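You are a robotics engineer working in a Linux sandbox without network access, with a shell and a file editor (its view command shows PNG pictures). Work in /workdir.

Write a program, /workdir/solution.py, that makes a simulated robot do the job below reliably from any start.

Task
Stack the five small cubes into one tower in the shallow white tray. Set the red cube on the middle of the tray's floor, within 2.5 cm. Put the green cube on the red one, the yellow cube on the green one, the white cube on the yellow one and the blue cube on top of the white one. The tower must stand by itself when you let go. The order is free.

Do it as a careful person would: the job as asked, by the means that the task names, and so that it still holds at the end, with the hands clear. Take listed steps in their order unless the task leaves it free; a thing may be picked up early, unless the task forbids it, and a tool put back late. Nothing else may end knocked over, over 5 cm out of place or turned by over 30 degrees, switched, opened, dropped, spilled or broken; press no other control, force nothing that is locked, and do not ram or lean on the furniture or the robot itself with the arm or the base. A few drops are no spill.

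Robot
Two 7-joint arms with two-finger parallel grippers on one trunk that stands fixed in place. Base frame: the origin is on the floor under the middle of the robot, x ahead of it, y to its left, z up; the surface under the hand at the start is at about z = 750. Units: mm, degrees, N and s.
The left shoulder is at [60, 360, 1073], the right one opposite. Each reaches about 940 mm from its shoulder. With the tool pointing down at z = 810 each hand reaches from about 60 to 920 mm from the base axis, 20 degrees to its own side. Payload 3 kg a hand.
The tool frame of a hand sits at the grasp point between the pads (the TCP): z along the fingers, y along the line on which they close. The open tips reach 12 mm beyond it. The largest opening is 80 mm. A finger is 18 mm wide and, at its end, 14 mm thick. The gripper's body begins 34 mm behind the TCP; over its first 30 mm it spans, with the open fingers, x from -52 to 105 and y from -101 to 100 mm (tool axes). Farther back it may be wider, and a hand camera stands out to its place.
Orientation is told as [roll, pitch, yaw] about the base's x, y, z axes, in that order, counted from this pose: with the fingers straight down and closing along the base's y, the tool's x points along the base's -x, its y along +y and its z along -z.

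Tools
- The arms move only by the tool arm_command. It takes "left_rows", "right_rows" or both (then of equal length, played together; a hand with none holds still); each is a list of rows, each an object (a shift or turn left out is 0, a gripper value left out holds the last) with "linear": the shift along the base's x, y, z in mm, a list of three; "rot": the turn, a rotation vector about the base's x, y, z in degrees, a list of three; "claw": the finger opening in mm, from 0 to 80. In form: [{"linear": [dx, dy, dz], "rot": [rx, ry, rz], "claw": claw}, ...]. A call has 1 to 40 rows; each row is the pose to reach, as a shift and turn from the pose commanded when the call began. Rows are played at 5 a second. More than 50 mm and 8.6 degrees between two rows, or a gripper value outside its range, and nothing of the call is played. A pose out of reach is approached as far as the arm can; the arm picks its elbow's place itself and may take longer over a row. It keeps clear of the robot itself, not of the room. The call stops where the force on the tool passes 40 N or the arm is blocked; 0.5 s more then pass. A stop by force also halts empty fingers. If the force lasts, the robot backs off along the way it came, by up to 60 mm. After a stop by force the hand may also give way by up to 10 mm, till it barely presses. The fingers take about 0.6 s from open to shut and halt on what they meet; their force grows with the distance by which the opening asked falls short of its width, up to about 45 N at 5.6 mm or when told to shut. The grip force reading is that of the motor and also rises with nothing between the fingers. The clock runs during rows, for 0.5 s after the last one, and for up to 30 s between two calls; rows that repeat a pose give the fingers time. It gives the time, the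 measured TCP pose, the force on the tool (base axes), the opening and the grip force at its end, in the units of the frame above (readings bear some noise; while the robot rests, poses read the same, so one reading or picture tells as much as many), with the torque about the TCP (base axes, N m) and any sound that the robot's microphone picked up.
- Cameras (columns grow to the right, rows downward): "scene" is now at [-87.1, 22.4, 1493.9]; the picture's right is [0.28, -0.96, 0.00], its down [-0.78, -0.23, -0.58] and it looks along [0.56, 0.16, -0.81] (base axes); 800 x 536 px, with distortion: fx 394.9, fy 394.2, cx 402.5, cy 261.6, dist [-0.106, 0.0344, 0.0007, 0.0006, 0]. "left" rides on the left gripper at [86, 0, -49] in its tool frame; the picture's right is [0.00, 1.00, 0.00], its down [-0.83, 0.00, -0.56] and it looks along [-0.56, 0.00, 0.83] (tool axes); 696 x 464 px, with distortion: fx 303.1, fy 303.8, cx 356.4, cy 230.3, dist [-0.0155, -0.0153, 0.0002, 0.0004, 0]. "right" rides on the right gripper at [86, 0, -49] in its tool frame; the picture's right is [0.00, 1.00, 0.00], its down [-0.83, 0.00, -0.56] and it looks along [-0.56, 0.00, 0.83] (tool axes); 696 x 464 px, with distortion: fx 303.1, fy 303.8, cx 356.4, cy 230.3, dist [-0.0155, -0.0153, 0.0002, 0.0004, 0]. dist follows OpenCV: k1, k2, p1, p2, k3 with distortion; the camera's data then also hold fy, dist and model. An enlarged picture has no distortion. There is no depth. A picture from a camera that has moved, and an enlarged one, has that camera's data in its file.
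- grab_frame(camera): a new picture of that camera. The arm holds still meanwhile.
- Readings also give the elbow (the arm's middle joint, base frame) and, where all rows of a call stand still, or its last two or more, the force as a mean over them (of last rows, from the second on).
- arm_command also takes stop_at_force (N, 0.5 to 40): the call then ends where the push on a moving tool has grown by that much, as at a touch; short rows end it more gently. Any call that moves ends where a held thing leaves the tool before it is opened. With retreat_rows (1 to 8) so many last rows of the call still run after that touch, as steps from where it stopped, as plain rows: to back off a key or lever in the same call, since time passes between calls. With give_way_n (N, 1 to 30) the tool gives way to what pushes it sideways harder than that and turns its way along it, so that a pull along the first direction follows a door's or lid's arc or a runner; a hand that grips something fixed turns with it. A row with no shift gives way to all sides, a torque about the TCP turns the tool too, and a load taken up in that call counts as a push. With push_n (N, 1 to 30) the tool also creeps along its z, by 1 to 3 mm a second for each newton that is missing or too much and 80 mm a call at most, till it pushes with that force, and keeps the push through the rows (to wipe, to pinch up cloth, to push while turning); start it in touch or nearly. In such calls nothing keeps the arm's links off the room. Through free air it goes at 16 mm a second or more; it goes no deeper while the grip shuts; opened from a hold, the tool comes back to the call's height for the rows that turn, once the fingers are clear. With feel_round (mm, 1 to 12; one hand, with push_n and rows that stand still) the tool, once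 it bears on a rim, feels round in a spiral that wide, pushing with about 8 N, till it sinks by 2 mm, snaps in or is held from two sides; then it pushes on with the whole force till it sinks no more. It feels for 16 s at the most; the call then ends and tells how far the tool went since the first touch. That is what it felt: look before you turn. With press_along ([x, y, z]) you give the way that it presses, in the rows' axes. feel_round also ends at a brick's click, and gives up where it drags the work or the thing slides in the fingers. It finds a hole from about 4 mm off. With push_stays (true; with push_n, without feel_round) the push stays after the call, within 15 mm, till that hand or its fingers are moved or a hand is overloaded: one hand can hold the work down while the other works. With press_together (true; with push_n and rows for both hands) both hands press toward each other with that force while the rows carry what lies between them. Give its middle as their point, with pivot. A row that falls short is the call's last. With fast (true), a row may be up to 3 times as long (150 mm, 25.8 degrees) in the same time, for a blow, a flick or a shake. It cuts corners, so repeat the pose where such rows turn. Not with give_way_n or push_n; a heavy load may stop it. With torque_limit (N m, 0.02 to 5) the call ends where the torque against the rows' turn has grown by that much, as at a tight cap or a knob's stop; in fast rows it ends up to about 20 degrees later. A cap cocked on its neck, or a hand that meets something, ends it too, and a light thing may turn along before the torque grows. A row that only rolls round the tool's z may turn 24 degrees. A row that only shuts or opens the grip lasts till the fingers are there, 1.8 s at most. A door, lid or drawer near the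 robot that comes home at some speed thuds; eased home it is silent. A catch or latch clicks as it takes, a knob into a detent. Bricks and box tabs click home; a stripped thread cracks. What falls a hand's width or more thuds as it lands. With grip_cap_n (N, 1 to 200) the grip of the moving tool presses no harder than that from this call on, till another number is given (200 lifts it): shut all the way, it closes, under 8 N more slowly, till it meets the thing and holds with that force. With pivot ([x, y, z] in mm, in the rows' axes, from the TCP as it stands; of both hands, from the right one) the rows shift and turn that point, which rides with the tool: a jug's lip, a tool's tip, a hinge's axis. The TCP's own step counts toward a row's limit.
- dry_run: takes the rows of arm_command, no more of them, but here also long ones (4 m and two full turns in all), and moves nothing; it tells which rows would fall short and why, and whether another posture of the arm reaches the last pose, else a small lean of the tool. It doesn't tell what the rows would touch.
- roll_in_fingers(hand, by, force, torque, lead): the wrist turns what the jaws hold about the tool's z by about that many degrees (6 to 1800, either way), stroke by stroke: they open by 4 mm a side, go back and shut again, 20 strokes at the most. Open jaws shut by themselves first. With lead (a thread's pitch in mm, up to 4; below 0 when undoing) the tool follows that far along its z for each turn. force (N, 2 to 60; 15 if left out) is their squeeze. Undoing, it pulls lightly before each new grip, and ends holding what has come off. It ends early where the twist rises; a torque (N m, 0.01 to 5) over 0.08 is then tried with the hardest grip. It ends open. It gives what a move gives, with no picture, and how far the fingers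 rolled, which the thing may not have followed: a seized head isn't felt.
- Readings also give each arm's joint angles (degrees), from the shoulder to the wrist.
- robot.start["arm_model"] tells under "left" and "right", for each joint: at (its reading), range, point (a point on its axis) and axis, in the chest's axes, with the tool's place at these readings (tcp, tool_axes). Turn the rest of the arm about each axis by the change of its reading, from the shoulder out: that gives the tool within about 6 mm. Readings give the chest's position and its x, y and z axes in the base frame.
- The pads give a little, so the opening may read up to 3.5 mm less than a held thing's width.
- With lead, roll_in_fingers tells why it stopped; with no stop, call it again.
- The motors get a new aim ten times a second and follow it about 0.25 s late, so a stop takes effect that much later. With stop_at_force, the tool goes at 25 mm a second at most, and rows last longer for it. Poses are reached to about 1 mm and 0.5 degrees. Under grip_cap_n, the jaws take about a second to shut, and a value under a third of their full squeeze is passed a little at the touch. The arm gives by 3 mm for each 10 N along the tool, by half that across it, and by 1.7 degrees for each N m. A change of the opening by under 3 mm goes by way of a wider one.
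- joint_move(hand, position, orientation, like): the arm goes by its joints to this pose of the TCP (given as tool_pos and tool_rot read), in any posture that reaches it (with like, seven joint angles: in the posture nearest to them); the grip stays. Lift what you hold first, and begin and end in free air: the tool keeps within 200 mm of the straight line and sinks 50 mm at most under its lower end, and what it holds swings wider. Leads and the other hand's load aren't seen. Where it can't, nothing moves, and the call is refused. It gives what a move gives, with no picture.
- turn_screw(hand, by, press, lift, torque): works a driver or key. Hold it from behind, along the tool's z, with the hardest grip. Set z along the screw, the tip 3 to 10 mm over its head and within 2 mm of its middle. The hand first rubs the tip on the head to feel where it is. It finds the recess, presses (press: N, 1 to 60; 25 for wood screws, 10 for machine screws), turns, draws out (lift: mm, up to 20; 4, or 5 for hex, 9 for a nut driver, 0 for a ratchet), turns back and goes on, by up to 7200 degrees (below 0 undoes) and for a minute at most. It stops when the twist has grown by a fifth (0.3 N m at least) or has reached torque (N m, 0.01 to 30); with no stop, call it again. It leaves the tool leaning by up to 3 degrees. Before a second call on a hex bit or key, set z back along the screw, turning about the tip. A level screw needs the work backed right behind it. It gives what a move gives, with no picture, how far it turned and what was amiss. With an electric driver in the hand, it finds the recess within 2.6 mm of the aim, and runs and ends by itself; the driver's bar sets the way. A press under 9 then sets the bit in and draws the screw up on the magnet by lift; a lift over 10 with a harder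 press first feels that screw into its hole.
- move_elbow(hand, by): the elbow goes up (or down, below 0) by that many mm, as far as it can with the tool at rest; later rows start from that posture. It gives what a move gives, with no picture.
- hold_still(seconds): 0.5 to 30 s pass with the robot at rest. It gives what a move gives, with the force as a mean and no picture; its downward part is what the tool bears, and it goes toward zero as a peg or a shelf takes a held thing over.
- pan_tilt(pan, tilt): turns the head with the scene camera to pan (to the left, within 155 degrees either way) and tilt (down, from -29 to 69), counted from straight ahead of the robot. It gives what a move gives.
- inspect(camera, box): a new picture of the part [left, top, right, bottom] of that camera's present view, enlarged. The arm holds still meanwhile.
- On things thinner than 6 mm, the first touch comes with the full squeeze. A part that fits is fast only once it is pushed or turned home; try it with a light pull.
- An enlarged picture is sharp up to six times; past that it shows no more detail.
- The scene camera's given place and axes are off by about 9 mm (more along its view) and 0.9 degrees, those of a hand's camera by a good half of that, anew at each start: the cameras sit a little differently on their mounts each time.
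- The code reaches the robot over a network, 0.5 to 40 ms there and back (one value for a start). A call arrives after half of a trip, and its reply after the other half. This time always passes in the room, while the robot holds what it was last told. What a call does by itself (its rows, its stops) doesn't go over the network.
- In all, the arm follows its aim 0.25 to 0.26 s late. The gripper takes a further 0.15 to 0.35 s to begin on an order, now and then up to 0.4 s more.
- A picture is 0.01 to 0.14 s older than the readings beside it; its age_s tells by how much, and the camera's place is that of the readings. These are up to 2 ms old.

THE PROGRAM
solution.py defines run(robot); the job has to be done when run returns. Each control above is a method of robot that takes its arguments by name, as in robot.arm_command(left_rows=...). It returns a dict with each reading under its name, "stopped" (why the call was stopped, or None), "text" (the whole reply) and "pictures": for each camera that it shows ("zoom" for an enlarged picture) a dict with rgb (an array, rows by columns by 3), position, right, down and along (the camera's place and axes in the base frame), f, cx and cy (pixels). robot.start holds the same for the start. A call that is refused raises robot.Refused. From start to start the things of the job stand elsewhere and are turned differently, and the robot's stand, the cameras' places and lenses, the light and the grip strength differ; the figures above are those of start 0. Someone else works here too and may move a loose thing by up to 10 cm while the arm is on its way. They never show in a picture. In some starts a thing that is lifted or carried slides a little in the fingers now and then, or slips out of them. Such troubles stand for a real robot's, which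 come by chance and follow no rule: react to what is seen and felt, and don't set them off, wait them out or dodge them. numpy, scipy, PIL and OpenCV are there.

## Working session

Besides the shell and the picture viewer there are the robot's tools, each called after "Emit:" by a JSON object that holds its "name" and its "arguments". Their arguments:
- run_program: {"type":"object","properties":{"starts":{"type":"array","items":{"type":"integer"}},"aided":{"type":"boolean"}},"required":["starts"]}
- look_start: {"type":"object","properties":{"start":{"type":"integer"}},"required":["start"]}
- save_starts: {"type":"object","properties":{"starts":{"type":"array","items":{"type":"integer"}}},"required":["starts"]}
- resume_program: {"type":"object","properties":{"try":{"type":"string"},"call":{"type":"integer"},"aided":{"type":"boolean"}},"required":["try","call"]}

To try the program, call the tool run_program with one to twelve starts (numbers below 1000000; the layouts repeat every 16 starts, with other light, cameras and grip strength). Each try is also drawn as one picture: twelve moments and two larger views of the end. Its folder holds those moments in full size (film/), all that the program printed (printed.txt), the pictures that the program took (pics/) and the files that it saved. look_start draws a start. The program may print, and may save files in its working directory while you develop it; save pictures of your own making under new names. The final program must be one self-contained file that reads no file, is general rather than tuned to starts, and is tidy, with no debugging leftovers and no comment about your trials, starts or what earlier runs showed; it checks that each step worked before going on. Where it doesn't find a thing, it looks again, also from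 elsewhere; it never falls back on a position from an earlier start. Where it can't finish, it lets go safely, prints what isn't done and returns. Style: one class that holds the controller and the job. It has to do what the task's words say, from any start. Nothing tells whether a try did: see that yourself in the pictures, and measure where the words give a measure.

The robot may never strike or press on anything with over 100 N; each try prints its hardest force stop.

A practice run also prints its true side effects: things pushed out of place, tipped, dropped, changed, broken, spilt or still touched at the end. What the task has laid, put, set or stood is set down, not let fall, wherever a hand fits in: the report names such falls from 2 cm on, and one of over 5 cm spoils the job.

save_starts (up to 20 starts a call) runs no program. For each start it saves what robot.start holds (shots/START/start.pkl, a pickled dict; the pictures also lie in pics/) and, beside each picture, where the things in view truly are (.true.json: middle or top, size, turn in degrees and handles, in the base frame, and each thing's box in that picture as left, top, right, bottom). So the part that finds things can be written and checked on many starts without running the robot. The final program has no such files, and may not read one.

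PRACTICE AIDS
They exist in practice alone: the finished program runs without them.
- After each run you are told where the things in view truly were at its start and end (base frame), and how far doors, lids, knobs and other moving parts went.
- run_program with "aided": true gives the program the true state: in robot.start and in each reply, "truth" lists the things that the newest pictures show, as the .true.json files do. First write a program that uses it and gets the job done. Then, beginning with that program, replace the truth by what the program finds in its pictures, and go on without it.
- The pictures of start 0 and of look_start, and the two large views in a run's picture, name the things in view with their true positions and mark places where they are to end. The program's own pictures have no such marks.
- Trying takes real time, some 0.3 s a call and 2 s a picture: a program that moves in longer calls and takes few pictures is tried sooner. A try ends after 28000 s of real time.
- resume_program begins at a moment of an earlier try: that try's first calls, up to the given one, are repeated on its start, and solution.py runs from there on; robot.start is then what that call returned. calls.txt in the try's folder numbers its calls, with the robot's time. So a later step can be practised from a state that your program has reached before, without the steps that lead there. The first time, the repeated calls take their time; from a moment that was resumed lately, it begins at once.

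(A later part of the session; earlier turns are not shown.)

View /workdir/runs/024_start70010/film.png

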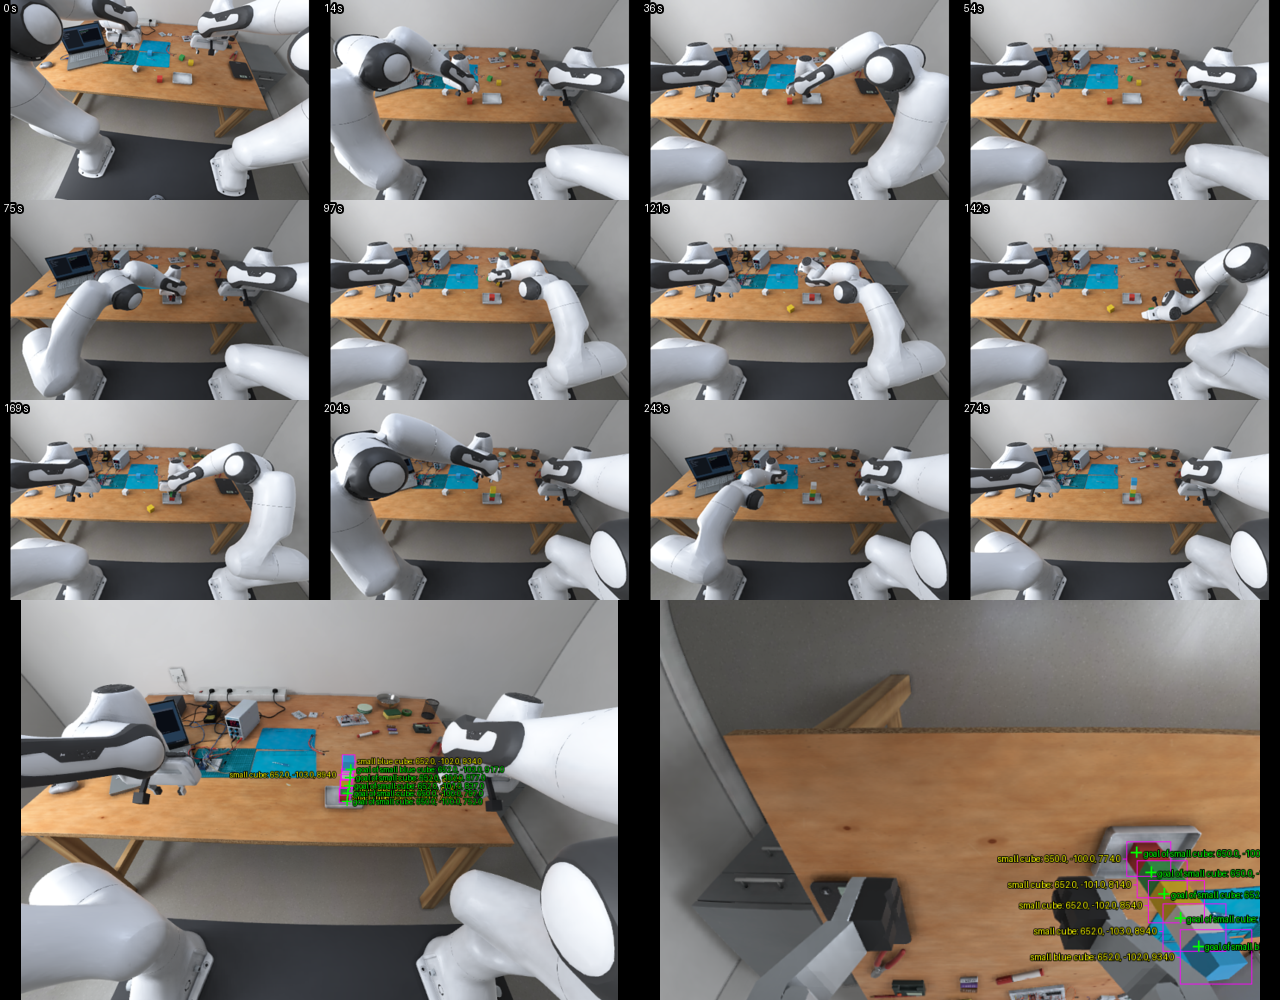

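Emit:
{"name": "run_program", "arguments": {"starts": [999983,73,150151,48271,611953,2718,87178,314159,555,808086,19937,427796], "aided": false}}

```text
start 999983: the program ran to its end; ended at 192 s after 113 calls; force stops 0; side effects: none; picture: runs/026_start999983/film.png
truly, at the start (base frame, mm): small cube middle [396.0, 149.0, 770.0], turned -139.0 degrees; cube tray top [500.0, -100.0, 752.0], turned -94.0 degrees; small cube middle [694.0, -102.0, 770.0], turned -6.0 degrees; small cube middle [815.0, -277.0, 770.0], turned 171.0 degrees; small cube middle [532.0, 261.0, 770.0], turned -147.0 degrees; small blue cube middle [750.0, 161.0, 772.0], turned -113.0 degrees; cube tray middle [500.0, -100.0, 760.0], turned -90.0 degrees; white ribbon connector middle [646.0, 383.0, 753.0], turned -85.0 degrees; mini screwdriver middle [711.0, 181.0, 756.0], turned -106.0 degrees; near silicone mat middle [718.0, 163.0, 752.0], turned -88.0 degrees; four-way jumper plug middle [795.0, -20.0, 751.0], turned -121.0 degrees; white jumper ribbon middle [648.0, 458.0, 771.0]; purple jumper ribbon middle [676.0, 472.0, 774.0]; navy ribbon plug middle [653.0, 511.0, 768.0], turned -89.0 degrees; purple ribbon connector middle [716.0, 443.0, 753.0], turned -8.0 degrees; wired breadboard middle [691.0, 488.0, 756.0], turned -89.0 degrees
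truly, at the end (base frame, mm): small cube middle [500.0, -100.0, 774.0], turned -180.0 degrees; cube tray top [500.0, -100.0, 752.0], turned -94.0 degrees; small cube middle [501.0, -100.0, 814.0], turned 0.0 degrees; small cube middle [502.0, -101.0, 854.0], turned 180.0 degrees; small cube middle [503.0, -101.0, 894.0], turned 179.0 degrees; small blue cube middle [504.0, -102.0, 934.0], turned -91.0 degrees; white jumper ribbon middle [648.0, 458.0, 771.0]; purple jumper ribbon middle [676.0, 472.0, 774.0]; wired breadboard middle [691.0, 488.0, 756.0], turned -89.0 degrees; navy jumper ribbon middle [730.0, 509.0, 792.0]; cube tray middle [500.0, -100.0, 760.0], turned -90.0 degrees; parts scale tare button middle [589.0, -670.0, 769.0], slid to -0.0 (shut 0.0, open 2.0); controller board middle [696.0, 542.0, 760.0], turned 91.0 degrees; green craft mat middle [722.0, 464.0, 751.0], turned -89.0 degrees; violet jumper ribbon middle [743.0, 494.0, 784.0]; rainbow jumper ribbon middle [746.0, 466.0, 778.0]
truly, parts that move: parts scale tare button slides from 0 (shut) to 2 (open) mm: -0 at the start, -0 to -0 on the way, -0 at the end; coarse current knob turns from 0 (shut) to 270 (open) degrees: 27 at the start, 27 to 27 on the way, 27 at the end; fine current knob turns from 0 (shut) to 270 (open) degrees: 185 at the start, 185 to 185 on the way, 185 at the end
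Set the red cube on the tray
Set the green cube on the red one
Set the yellow cube on the green one
Set the white cube on the yellow one
Set the blue cube on the white one
The tower stands: red, green, yellow, white, blue

start 73: the program ran to its end; ended at 196 s after 118 calls; force stops 0; side effects: none; picture: runs/026_start73/film.png
truly, at the start (base frame, mm): small cube middle [322.0, 155.0, 770.0], turned -130.0 degrees; cube tray top [450.0, -50.0, 752.0], turned -94.0 degrees; small cube middle [742.0, -139.0, 770.0], turned 3.0 degrees; small cube middle [551.0, -176.0, 770.0], turned -48.0 degrees; small cube middle [451.0, 191.0, 770.0], turned 105.0 degrees; small blue cube middle [700.0, 211.0, 772.0], turned -113.0 degrees; white ribbon connector middle [596.0, 433.0, 753.0], turned -85.0 degrees; mini screwdriver middle [661.0, 231.0, 756.0], turned -106.0 degrees; near silicone mat middle [668.0, 213.0, 752.0], turned -88.0 degrees; white jumper ribbon middle [598.0, 508.0, 771.0]; cube tray middle [450.0, -50.0, 760.0], turned -90.0 degrees; purple jumper ribbon middle [626.0, 522.0, 774.0]; jumper pin middle [773.0, 11.0, 751.0], turned -86.0 degrees; purple ribbon connector middle [666.0, 493.0, 753.0], turned -8.0 degrees; four-way jumper plug middle [745.0, 30.0, 751.0], turned -121.0 degrees; rainbow jumper ribbon middle [696.0, 516.0, 778.0]
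truly, at the end (base frame, mm): small cube middle [450.0, -50.0, 774.0], turned -90.0 degrees; cube tray top [450.0, -50.0, 752.0], turned -94.0 degrees; small cube middle [449.0, -50.0, 814.0], turned 0.0 degrees; small cube middle [450.0, -51.0, 854.0], turned -90.0 degrees; small cube middle [450.0, -52.0, 894.0], turned 89.0 degrees; small blue cube middle [449.0, -51.0, 934.0], turned -91.0 degrees; white jumper ribbon middle [598.0, 508.0, 771.0]; purple jumper ribbon middle [626.0, 522.0, 774.0]; parts scale tare button middle [539.0, -620.0, 769.0], slid to -0.0 (shut 0.0, open 2.0); parts scale middle [625.0, -565.0, 759.0], turned -90.0 degrees; wired breadboard middle [641.0, 538.0, 756.0], turned -89.0 degrees; navy jumper ribbon middle [680.0, 559.0, 792.0]; green craft mat middle [672.0, 514.0, 751.0], turned -89.0 degrees; violet jumper ribbon middle [694.0, 544.0, 784.0]; controller board middle [646.0, 592.0, 760.0], turned 91.0 degrees; mini screwdriver middle [661.0, 231.0, 756.0], turned -106.0 degrees
truly, parts that move: parts scale tare button slides from 0 (shut) to 2 (open) mm: -0 at the start, -0 to -0 on the way, -0 at the end; coarse current knob turns from 0 (shut) to 270 (open) degrees: 27 at the start, 27 to 27 on the way, 27 at the end; fine current knob turns from 0 (shut) to 270 (open) degrees: 185 at the start, 185 to 185 on the way, 185 at the end
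Set the red cube on the tray
Set the green cube on the red one
Set the yellow cube on the green one
Set the white cube on the yellow one
Set the blue cube on the white one
The tower stands: red, green, yellow, white, blue

start 150151: the program ran to its end; ended at 194 s after 115 calls; force stops 0; side effects: none; picture: runs/026_start150151/film.png
truly, at the start (base frame, mm): small cube middle [484.0, 40.0, 770.0], turned 36.0 degrees; cube tray top [500.0, -100.0, 752.0], turned -94.0 degrees; small cube middle [786.0, -98.0, 770.0], turned -121.0 degrees; small cube middle [641.0, -140.0, 770.0], turned 96.0 degrees; small cube middle [557.0, 119.0, 770.0], turned -110.0 degrees; small blue cube middle [769.0, 160.0, 773.0], turned -109.0 degrees; cube tray middle [500.0, -100.0, 760.0], turned -90.0 degrees; mini screwdriver middle [710.0, 181.0, 756.0], turned -106.0 degrees; near silicone mat middle [718.0, 163.0, 752.0], turned -88.0 degrees; white ribbon connector middle [646.0, 384.0, 753.0], turned -85.0 degrees; white jumper ribbon middle [648.0, 459.0, 771.0]; purple jumper ribbon middle [676.0, 472.0, 774.0]; purple ribbon connector middle [716.0, 443.0, 753.0], turned -8.0 degrees; violet ribbon plug middle [660.0, 506.0, 768.0], turned -89.0 degrees; navy ribbon plug middle [653.0, 511.0, 768.0], turned -89.0 degrees; wired breadboard middle [691.0, 488.0, 756.0], turned -89.0 degrees
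truly, at the end (base frame, mm): small cube middle [501.0, -99.0, 774.0], turned 0.0 degrees; cube tray top [500.0, -100.0, 752.0], turned -94.0 degrees; small cube middle [501.0, -99.0, 814.0], turned -90.0 degrees; small cube middle [501.0, -100.0, 854.0], turned 90.0 degrees; small cube middle [502.0, -99.0, 894.0], turned -90.0 degrees; small blue cube middle [503.0, -100.0, 934.0], turned -89.0 degrees; white jumper ribbon middle [648.0, 459.0, 771.0]; purple jumper ribbon middle [676.0, 472.0, 774.0]; wired breadboard middle [691.0, 488.0, 756.0], turned -89.0 degrees; parts scale tare button middle [589.0, -670.0, 769.0], slid to -0.0 (shut 0.0, open 2.0); cube tray middle [500.0, -100.0, 760.0], turned -90.0 degrees; navy jumper ribbon middle [730.0, 509.0, 792.0]; controller board middle [696.0, 542.0, 760.0], turned 91.0 degrees; green craft mat middle [722.0, 464.0, 751.0], turned -89.0 degrees; violet jumper ribbon middle [743.0, 494.0, 784.0]; rainbow jumper ribbon middle [746.0, 467.0, 778.0]
truly, parts that move: coarse current knob turns from 0 (shut) to 270 (open) degrees: 27 at the start, 27 to 27 on the way, 27 at the end; fine current knob turns from 0 (shut) to 270 (open) degrees: 185 at the start, 185 to 185 on the way, 185 at the end; parts scale tare button slides from 0 (shut) to 2 (open) mm: -0 at the start, -0 to -0 on the way, -0 at the end
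Set the red cube on the tray
Set the green cube on the red one
Set the yellow cube on the green one
Set the white cube on the yellow one
Set the blue cube on the white one
The tower stands: red, green, yellow, white, blue

start 48271: the program ran to its end; ended at 188 s after 111 calls; force stops 0; side effects: none; picture: runs/026_start48271/film.png
truly, at the start (base frame, mm): small cube middle [396.0, 149.0, 770.0], turned -139.0 degrees; cube tray top [500.0, -100.0, 752.0], turned -94.0 degrees; small cube middle [694.0, -102.0, 770.0], turned -6.0 degrees; small cube middle [815.0, -277.0, 770.0], turned 171.0 degrees; small cube middle [532.0, 261.0, 770.0], turned -147.0 degrees; small blue cube middle [750.0, 161.0, 772.0], turned -113.0 degrees; cube tray middle [500.0, -100.0, 760.0], turned -90.0 degrees; four-way jumper plug middle [795.0, -20.0, 751.0], turned -121.0 degrees; jumper pin middle [823.0, -39.0, 751.0], turned -86.0 degrees; mini screwdriver middle [711.0, 181.0, 756.0], turned -106.0 degrees; white ribbon connector middle [646.0, 383.0, 753.0], turned -85.0 degrees; near silicone mat middle [718.0, 163.0, 752.0], turned -88.0 degrees; white jumper ribbon middle [648.0, 458.0, 771.0]; white jumper wire middle [871.0, 29.0, 753.0]; spare ribbon cable middle [865.0, 38.0, 753.0]; black jumper wire middle [873.0, 30.0, 753.0]
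truly, at the end (base frame, mm): small cube middle [499.0, -99.0, 774.0], turned -180.0 degrees; cube tray top [500.0, -100.0, 752.0], turned -94.0 degrees; small cube middle [500.0, -98.0, 814.0], turned 1.0 degrees; small cube middle [501.0, -97.0, 854.0], turned -179.0 degrees; small cube middle [501.0, -97.0, 894.0], turned -179.0 degrees; small blue cube middle [502.0, -97.0, 934.0], turned -88.0 degrees; white jumper ribbon middle [648.0, 458.0, 771.0]; purple jumper ribbon middle [676.0, 472.0, 774.0]; wired breadboard middle [691.0, 488.0, 756.0], turned -89.0 degrees; navy jumper ribbon middle [730.0, 509.0, 792.0]; cube tray middle [500.0, -100.0, 760.0], turned -90.0 degrees; parts scale tare button middle [589.0, -670.0, 769.0], slid to -0.0 (shut 0.0, open 2.0); controller board middle [696.0, 542.0, 760.0], turned 91.0 degrees; green craft mat middle [722.0, 464.0, 751.0], turned -89.0 degrees; violet jumper ribbon middle [743.0, 494.0, 784.0]; rainbow jumper ribbon middle [746.0, 466.0, 778.0]
truly, parts that move: parts scale tare button slides from 0 (shut) to 2 (open) mm: -0 at the start, -0 to -0 on the way, -0 at the end; coarse current knob turns from 0 (shut) to 270 (open) degrees: 27 at the start, 27 to 27 on the way, 27 at the end; fine current knob turns from 0 (shut) to 270 (open) degrees: 185 at the start, 185 to 185 on the way, 185 at the end
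Set the red cube on the tray
Set the green cube on the red one
Set the yellow cube on the green one
Set the white cube on the yellow one
Set the blue cube on the white one
The tower stands: red, green, yellow, white, blue

start 611953: the program ran to its end; ended at 196 s after 117 calls; force stops 0; side effects: none; picture: runs/026_start611953/film.png
truly, at the start (base frame, mm): small cube middle [488.0, 89.0, 770.0], turned 80.0 degrees; cube tray top [600.0, -100.0, 752.0], turned -94.0 degrees; small cube middle [851.0, -123.0, 770.0], turned -79.0 degrees; small cube middle [727.0, -200.0, 770.0], turned 40.0 degrees; small cube middle [589.0, 272.0, 770.0], turned 28.0 degrees; small blue cube middle [865.0, 186.0, 773.0], turned 4.0 degrees; cube tray middle [600.0, -100.0, 760.0], turned -90.0 degrees; white ribbon connector middle [746.0, 383.0, 753.0], turned -85.0 degrees; white jumper ribbon middle [748.0, 458.0, 771.0]; mini screwdriver middle [811.0, 181.0, 756.0], turned -106.0 degrees; near silicone mat middle [818.0, 163.0, 752.0], turned -88.0 degrees; purple jumper ribbon middle [776.0, 472.0, 774.0]; navy ribbon plug middle [753.0, 511.0, 768.0], turned -89.0 degrees; white ribbon plug middle [771.0, 509.0, 768.0], turned -89.0 degrees
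truly, at the end (base frame, mm): small cube middle [601.0, -100.0, 774.0], turned 90.0 degrees; cube tray top [600.0, -100.0, 752.0], turned -94.0 degrees; small cube middle [601.0, -100.0, 814.0], turned -90.0 degrees; small cube middle [601.0, -101.0, 854.0], turned 0.0 degrees; small cube middle [602.0, -101.0, 894.0], turned 0.0 degrees; small blue cube middle [603.0, -100.0, 934.0], turned -1.0 degrees; white jumper ribbon middle [748.0, 458.0, 771.0]; white ribbon connector middle [746.0, 383.0, 753.0], turned -85.0 degrees
truly, parts that move: coarse current knob turns from 0 (shut) to 270 (open) degrees: 27 at the start, 27 to 27 on the way, 27 at the end; fine current knob turns from 0 (shut) to 270 (open) degrees: 185 at the start, 185 to 185 on the way, 185 at the end
Set the red cube on the tray
Set the green cube on the red one
Set the yellow cube on the green one
Set the white cube on the yellow one
Set the blue cube on the white one
The tower stands: red, green, yellow, white, blue

start 2718: the program ran to its end; ended at 192 s after 114 calls; force stops 0; side effects: none; picture: runs/026_start2718/film.png
truly, at the start (base frame, mm): small cube middle [455.0, 103.0, 770.0], turned -78.0 degrees; cube tray top [550.0, -50.0, 752.0], turned -94.0 degrees; small cube middle [759.0, -7.0, 770.0], turned -126.0 degrees; small cube middle [787.0, -203.0, 770.0], turned 130.0 degrees; small cube middle [535.0, 167.0, 770.0], turned -9.0 degrees; small blue cube middle [690.0, 169.0, 772.0], turned -103.0 degrees; mini screwdriver middle [760.0, 231.0, 756.0], turned -106.0 degrees; near silicone mat middle [768.0, 213.0, 752.0], turned -88.0 degrees; white ribbon connector middle [696.0, 434.0, 753.0], turned -85.0 degrees; cube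 tray middle [550.0, -50.0, 760.0], turned -90.0 degrees; white jumper ribbon middle [698.0, 509.0, 771.0]; purple jumper ribbon middle [726.0, 522.0, 774.0]; purple ribbon connector middle [766.0, 493.0, 753.0], turned -8.0 degrees; rainbow jumper ribbon middle [796.0, 517.0, 778.0]; green craft mat middle [772.0, 514.0, 751.0], turned -89.0 degrees; violet ribbon plug middle [710.0, 556.0, 768.0], turned -89.0 degrees
truly, at the end (base frame, mm): small cube middle [549.0, -51.0, 774.0], turned -90.0 degrees; cube tray top [550.0, -50.0, 752.0], turned -94.0 degrees; small cube middle [550.0, -51.0, 814.0], turned -90.0 degrees; small cube middle [551.0, -51.0, 854.0], turned 89.0 degrees; small cube middle [551.0, -51.0, 894.0], turned -2.0 degrees; small blue cube middle [552.0, -50.0, 934.0], turned -92.0 degrees; white ribbon connector middle [696.0, 434.0, 753.0], turned -85.0 degrees; white jumper ribbon middle [698.0, 509.0, 771.0]; parts scale tare button middle [639.0, -620.0, 769.0], slid to -0.0 (shut 0.0, open 2.0)
truly, parts that move: parts scale tare button slides from 0 (shut) to 2 (open) mm: -0 at the start, -0 to -0 on the way, -0 at the end
Set the red cube on the tray
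Set the green cube on the red one
Set the yellow cube on the green one
Set the white cube on the yellow one
Set the blue cube on the white one
The tower stands: red, green, yellow, white, blue

start 87178: the program ran to its end; ended at 276 s after 155 calls; force stops 0; side effects: none; picture: runs/026_start87178/film.png
truly, at the start (base frame, mm): small cube middle [609.0, 75.0, 770.0], turned 4.0 degrees; cube tray top [650.0, -100.0, 752.0], turned -94.0 degrees; small cube middle [902.0, -93.0, 770.0], turned -29.0 degrees; small cube middle [842.0, -172.0, 770.0], turned 0.0 degrees; small cube middle [705.0, 285.0, 770.0], turned 163.0 degrees; small blue cube middle [927.0, 204.0, 773.0], turned -1.0 degrees; cube tray middle [650.0, -100.0, 760.0], turned -90.0 degrees; white ribbon connector middle [796.0, 384.0, 753.0], turned -85.0 degrees; white jumper ribbon middle [798.0, 459.0, 771.0]; purple jumper ribbon middle [826.0, 472.0, 774.0]
truly, at the end (base frame, mm): small cube middle [649.0, -100.0, 774.0], turned 0.0 degrees; cube tray top [650.0, -100.0, 752.0], turned -94.0 degrees; small cube middle [649.0, -99.0, 814.0], turned 0.0 degrees; small cube middle [649.0, -99.0, 854.0], turned 0.0 degrees; small cube middle [647.0, -99.0, 894.0], turned 179.0 degrees; small blue cube middle [648.0, -98.0, 934.0], turned -1.0 degrees
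truly, parts that move: coarse current knob turns from 0 (shut) to 270 (open) degrees: 27 at the start, 27 to 27 on the way, 27 at the end; fine current knob turns from 0 (shut) to 270 (open) degrees: 185 at the start, 185 to 185 on the way, 185 at the end
Set the red cube on the tray
Set the yellow cube aside
Set the green cube aside
Set the green cube on the red one
Set the yellow cube on the green one
Set the white cube on the yellow one
Set the blue cube on the white one
The tower stands: red, green, yellow, white, blue

start 314159: the program ran to its end; ended at 193 s after 113 calls; force stops 0; side effects: none; picture: runs/026_start314159/film.png
truly, at the start (base frame, mm): small cube middle [396.0, 149.0, 770.0], turned -139.0 degrees; cube tray top [500.0, -100.0, 752.0], turned -94.0 degrees; small cube middle [694.0, -102.0, 770.0], turned -6.0 degrees; small cube middle [815.0, -277.0, 770.0], turned 171.0 degrees; small cube middle [532.0, 261.0, 770.0], turned -147.0 degrees; small blue cube middle [750.0, 161.0, 772.0], turned -113.0 degrees; mini screwdriver middle [711.0, 181.0, 756.0], turned -106.0 degrees; near silicone mat middle [718.0, 163.0, 752.0], turned -88.0 degrees; cube tray middle [500.0, -100.0, 760.0], turned -90.0 degrees; white ribbon connector middle [646.0, 383.0, 753.0], turned -85.0 degrees; white jumper ribbon middle [648.0, 458.0, 771.0]; purple jumper ribbon middle [676.0, 472.0, 774.0]; purple ribbon connector middle [716.0, 443.0, 753.0], turned -8.0 degrees; rainbow jumper ribbon middle [746.0, 466.0, 778.0]; green craft mat middle [722.0, 464.0, 751.0], turned -89.0 degrees; violet ribbon plug middle [660.0, 506.0, 768.0], turned -89.0 degrees
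truly, at the end (base frame, mm): small cube middle [500.0, -100.0, 774.0], turned 180.0 degrees; cube tray top [500.0, -100.0, 752.0], turned -94.0 degrees; small cube middle [501.0, -100.0, 814.0], turned 0.0 degrees; small cube middle [501.0, -101.0, 854.0], turned -180.0 degrees; small cube middle [500.0, -101.0, 894.0], turned -180.0 degrees; small blue cube middle [502.0, -102.0, 934.0], turned -89.0 degrees; white jumper ribbon middle [648.0, 458.0, 771.0]; white ribbon connector middle [646.0, 383.0, 753.0], turned -85.0 degrees; purple jumper ribbon middle [676.0, 472.0, 774.0]; wired breadboard middle [691.0, 488.0, 756.0], turned -89.0 degrees; navy jumper ribbon middle [730.0, 509.0, 792.0]; cube tray middle [500.0, -100.0, 760.0], turned -90.0 degrees; parts scale tare button middle [589.0, -670.0, 769.0], slid to -0.0 (shut 0.0, open 2.0); controller board middle [696.0, 542.0, 760.0], turned 91.0 degrees; green craft mat middle [722.0, 464.0, 751.0], turned -89.0 degrees; violet jumper ribbon middle [743.0, 494.0, 784.0]
truly, parts that move: parts scale tare button slides from 0 (shut) to 2 (open) mm: -0 at the start, -0 to -0 on the way, -0 at the end
Set the red cube on the tray
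Set the green cube on the red one
Set the yellow cube on the green one
Set the white cube on the yellow one
Set the blue cube on the white one
The tower stands: red, green, yellow, white, blue

start 555: the program ran to its end; ended at 190 s after 113 calls; force stops 0; side effects: none; picture: runs/026_start555/film.png
truly, at the start (base frame, mm): small cube middle [509.0, 100.0, 770.0], turned -47.0 degrees; cube tray top [600.0, -100.0, 752.0], turned -94.0 degrees; small cube middle [831.0, -129.0, 770.0], turned 111.0 degrees; small cube middle [721.0, -231.0, 770.0], turned -16.0 degrees; small cube middle [600.0, 154.0, 770.0], turned -161.0 degrees; small blue cube middle [850.0, 161.0, 772.0], turned -113.0 degrees; cube tray middle [600.0, -100.0, 760.0], turned -90.0 degrees; mini screwdriver middle [810.0, 181.0, 756.0], turned -106.0 degrees; white ribbon connector middle [746.0, 384.0, 753.0], turned -85.0 degrees; near silicone mat middle [818.0, 163.0, 752.0], turned -88.0 degrees
truly, at the end (base frame, mm): small cube middle [600.0, -100.0, 774.0], turned 0.0 degrees; cube tray top [600.0, -100.0, 752.0], turned -94.0 degrees; small cube middle [601.0, -101.0, 814.0], turned 91.0 degrees; small cube middle [601.0, -101.0, 854.0], turned 1.0 degrees; small cube middle [601.0, -101.0, 894.0], turned -179.0 degrees; small blue cube middle [601.0, -100.0, 934.0], turned -89.0 degrees; white jumper ribbon middle [748.0, 459.0, 771.0]; white ribbon connector middle [746.0, 384.0, 753.0], turned -85.0 degrees
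Set the red cube on the tray
Set the green cube on the red one
Set the yellow cube on the green one
Set the white cube on the yellow one
Set the blue cube on the white one
The tower stands: red, green, yellow, white, blue

start 808086: the program ran to its end; ended at 197 s after 115 calls; force stops 0; side effects: none; picture: runs/026_start808086/film.png
truly, at the start (base frame, mm): small cube middle [561.0, -19.0, 770.0], turned 3.0 degrees; cube tray top [600.0, -150.0, 752.0], turned -94.0 degrees; small cube middle [832.0, -159.0, 770.0], turned -119.0 degrees; small cube middle [902.0, -294.0, 770.0], turned 111.0 degrees; small cube middle [649.0, 60.0, 770.0], turned -160.0 degrees; small blue cube middle [850.0, 111.0, 772.0], turned -113.0 degrees; cube tray middle [600.0, -150.0, 760.0], turned -90.0 degrees; white ribbon connector middle [746.0, 333.0, 753.0], turned -85.0 degrees; mini screwdriver middle [811.0, 131.0, 756.0], turned -106.0 degrees; near silicone mat middle [818.0, 113.0, 752.0], turned -88.0 degrees; white jumper ribbon middle [748.0, 408.0, 771.0]; purple jumper ribbon middle [776.0, 422.0, 774.0]; purple ribbon connector middle [816.0, 393.0, 753.0], turned -8.0 degrees; violet ribbon plug middle [760.0, 456.0, 768.0], turned -89.0 degrees; navy ribbon plug middle [753.0, 461.0, 768.0], turned -89.0 degrees; wired breadboard middle [791.0, 438.0, 756.0], turned -89.0 degrees
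truly, at the end (base frame, mm): small cube middle [600.0, -151.0, 774.0], turned -1.0 degrees; cube tray top [600.0, -150.0, 752.0], turned -94.0 degrees; small cube middle [601.0, -151.0, 814.0], turned -91.0 degrees; small cube middle [601.0, -152.0, 854.0], turned 88.0 degrees; small cube middle [601.0, -151.0, 894.0], turned 179.0 degrees; small blue cube middle [600.0, -151.0, 934.0], turned -92.0 degrees; cube tray middle [600.0, -150.0, 760.0], turned -90.0 degrees; white jumper ribbon middle [748.0, 408.0, 771.0]; navy ribbon plug middle [753.0, 461.0, 768.0], turned -89.0 degrees; white ribbon connector middle [746.0, 333.0, 753.0], turned -85.0 degrees
truly, parts that move: coarse current knob turns from 0 (shut) to 270 (open) degrees: 27 at the start, 27 to 27 on the way, 27 at the end; fine current knob turns from 0 (shut) to 270 (open) degrees: 185 at the start, 185 to 185 on the way, 185 at the end
Set the red cube on the tray
Set the green cube on the red one
Set the yellow cube on the green one
Set the white cube on the yellow one
Set the blue cube on the white one
The tower stands: red, green, yellow, white, blue

start 19937: the program ran to its end; ended at 198 s after 116 calls; force stops 0; side effects: none; picture: runs/026_start19937/film.png
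truly, at the start (base frame, mm): small cube middle [488.0, 89.0, 770.0], turned 80.0 degrees; cube tray top [600.0, -100.0, 752.0], turned -94.0 degrees; small cube middle [851.0, -123.0, 770.0], turned -79.0 degrees; small cube middle [727.0, -200.0, 770.0], turned 40.0 degrees; small cube middle [589.0, 272.0, 770.0], turned 28.0 degrees; small blue cube middle [865.0, 186.0, 773.0], turned 4.0 degrees; white ribbon connector middle [746.0, 383.0, 753.0], turned -85.0 degrees; cube tray middle [600.0, -100.0, 760.0], turned -90.0 degrees; white jumper ribbon middle [748.0, 458.0, 771.0]; mini screwdriver middle [811.0, 181.0, 756.0], turned -106.0 degrees; near silicone mat middle [818.0, 163.0, 752.0], turned -88.0 degrees; purple jumper ribbon middle [776.0, 472.0, 774.0]; navy ribbon plug middle [753.0, 511.0, 768.0], turned -89.0 degrees; violet ribbon plug middle [760.0, 506.0, 768.0], turned -89.0 degrees; purple ribbon connector middle [816.0, 443.0, 753.0], turned -8.0 degrees; white ribbon plug middle [771.0, 509.0, 768.0], turned -89.0 degrees
truly, at the end (base frame, mm): small cube middle [601.0, -100.0, 774.0], turned 90.0 degrees; cube tray top [600.0, -100.0, 752.0], turned -94.0 degrees; small cube middle [602.0, -101.0, 814.0], turned -90.0 degrees; small cube middle [602.0, -102.0, 854.0], turned 0.0 degrees; small cube middle [603.0, -102.0, 894.0], turned 0.0 degrees; small blue cube middle [603.0, -102.0, 934.0], turned 0.0 degrees; white jumper ribbon middle [748.0, 458.0, 771.0]; white ribbon connector middle [746.0, 383.0, 753.0], turned -85.0 degrees
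truly, parts that move: coarse current knob turns from 0 (shut) to 270 (open) degrees: 27 at the start, 27 to 27 on the way, 27 at the end
Set the red cube on the tray
Set the green cube on the red one
Set the yellow cube on the green one
Set the white cube on the yellow one
Set the blue cube on the white one
The tower stands: red, green, yellow, white, blue

start 427796: the program ran to its end; ended at 208 s after 122 calls; force stops 0; side effects: none; picture: runs/026_start427796/film.png
truly, at the start (base frame, mm): small cube middle [496.0, 123.0, 770.0], turned -66.0 degrees; cube tray top [600.0, -150.0, 752.0], turned -94.0 degrees; small cube middle [751.0, -165.0, 770.0], turned 45.0 degrees; small cube middle [773.0, -303.0, 770.0], turned 119.0 degrees; small cube middle [613.0, 191.0, 770.0], turned -59.0 degrees; small blue cube middle [850.0, 111.0, 772.0], turned -113.0 degrees; cube tray middle [600.0, -150.0, 760.0], turned -90.0 degrees; white ribbon connector middle [746.0, 334.0, 753.0], turned -85.0 degrees; white jumper ribbon middle [748.0, 409.0, 771.0]
truly, at the end (base frame, mm): small cube middle [601.0, -149.0, 774.0], turned -90.0 degrees; cube tray top [600.0, -150.0, 752.0], turned -94.0 degrees; small cube middle [602.0, -150.0, 814.0], turned -1.0 degrees; small cube middle [602.0, -149.0, 854.0], turned 89.0 degrees; small cube middle [602.0, -149.0, 894.0], turned -91.0 degrees; small blue cube middle [602.0, -148.0, 934.0], turned -91.0 degrees; cube tray middle [600.0, -150.0, 760.0], turned -90.0 degrees; white jumper ribbon middle [748.0, 409.0, 771.0]; white ribbon connector middle [746.0, 334.0, 753.0], turned -85.0 degrees
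truly, parts that move: coarse current knob turns from 0 (shut) to 270 (open) degrees: 27 at the start, 27 to 27 on the way, 27 at the end
Set the red cube on the tray
Set the green cube on the red one
Set the yellow cube on the green one
Set the white cube on the yellow one
Set the blue cube on the white one
The tower stands: red, green, yellow, white, blue
```

```bash
cd /workdir && md5sum solution.py && grep -n "^import\|^from\|^class\|^def run" solution.py && grep -n "#" solution.py | grep -v -- "-----" | cut -c1-170; grep -h "Looking again\|Not done\|not clear" runs/02[456]_*/printed.txt | sort | uniq -c
```

```text
caac0ec16c592f3ee207b1f5a3c889a8  solution.py
11:import itertools
12:from types import SimpleNamespace
14:import cv2
15:import numpy as np
16:from scipy.optimize import least_squares
17:from scipy.spatial.transform import Rotation
529:class TowerBuilder:
1055:def run(robot):
26:TRAY_HALF = np.array([55.0, 75.0, 9.0])   # without its rounded foot
30:# The shades of each colour: soft windows (rise from, rise to, fall from, fall to) on hue, saturation
31:# and brightness. Where a camera is overexposed, yellow turns pale and blue turns cyan.
45:# Scores of a box's fit to a picture: worth a closer look, enough where the thing is expected, enough
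46:# where a second picture agrees, and enough by itself.
56:CAMERA_PLACE, CAMERA_ALONG = np.array([86.0, 0.0, -49.0]), np.array([-0.56, 0.0, 0.83])   # tool frame
58:# Ways to grasp: the TCP's shift from the cube's middle (toward the shoulder along the pads, the same
59:# along the closing line, and up), a skew that adds reach and that the closing fingers turn the cube
60:# by, the opening beforehand, and how unwelcome that way is.
66:# Where a hand's camera is calibrated from: [x, y, z, yaw, tilt] counted from a cube.
165:        tones=(rgb - 0.4 * grey) * (140 / max(70.0, np.percentile(rgb, 75))),   # colour before shading
166:        tints=100 * (rgb - grey) / (grey + 20),                                 # colour alone
180:    r2 = np.minimum(x * x + y * y, 2.6)   # the lens model folds back beyond the picture
278:        faces[(faces == 2) | (EDGE_MIDDLES[:, 2] == 0)] = 0   # the tray is hollow and has round corners
319:        return altered(guess, score=0.0, seen=0.0)   # not in front of the camera
321:        view = altered(view, tones=view.tints)   # the shading inside the tray would pass for its edge
539:        self.hand = "left"            # the hand at work
540:        self.hold = None              # the cube in it: colour, offset in the tool frame, tilt
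541:        self.mounts = {}              # hand -> its camera's error
542:        self.things = {}              # name -> box, as last seen
543:        self.unsure = set(THINGS)     # the things that have to be looked at
544:        self.stacked = set()          # the cubes that the hand has set down on the tower
545:        self.blocked = set()          # cubes that wait for others to be taken out of the way
546:        self.bare = []                # places on the table where a cube can be set aside
547:        self.tried = []               # poses at which the fingers have gone down to grasp
596:            return   # the cube has moved meanwhile, so the move is planned anew
```

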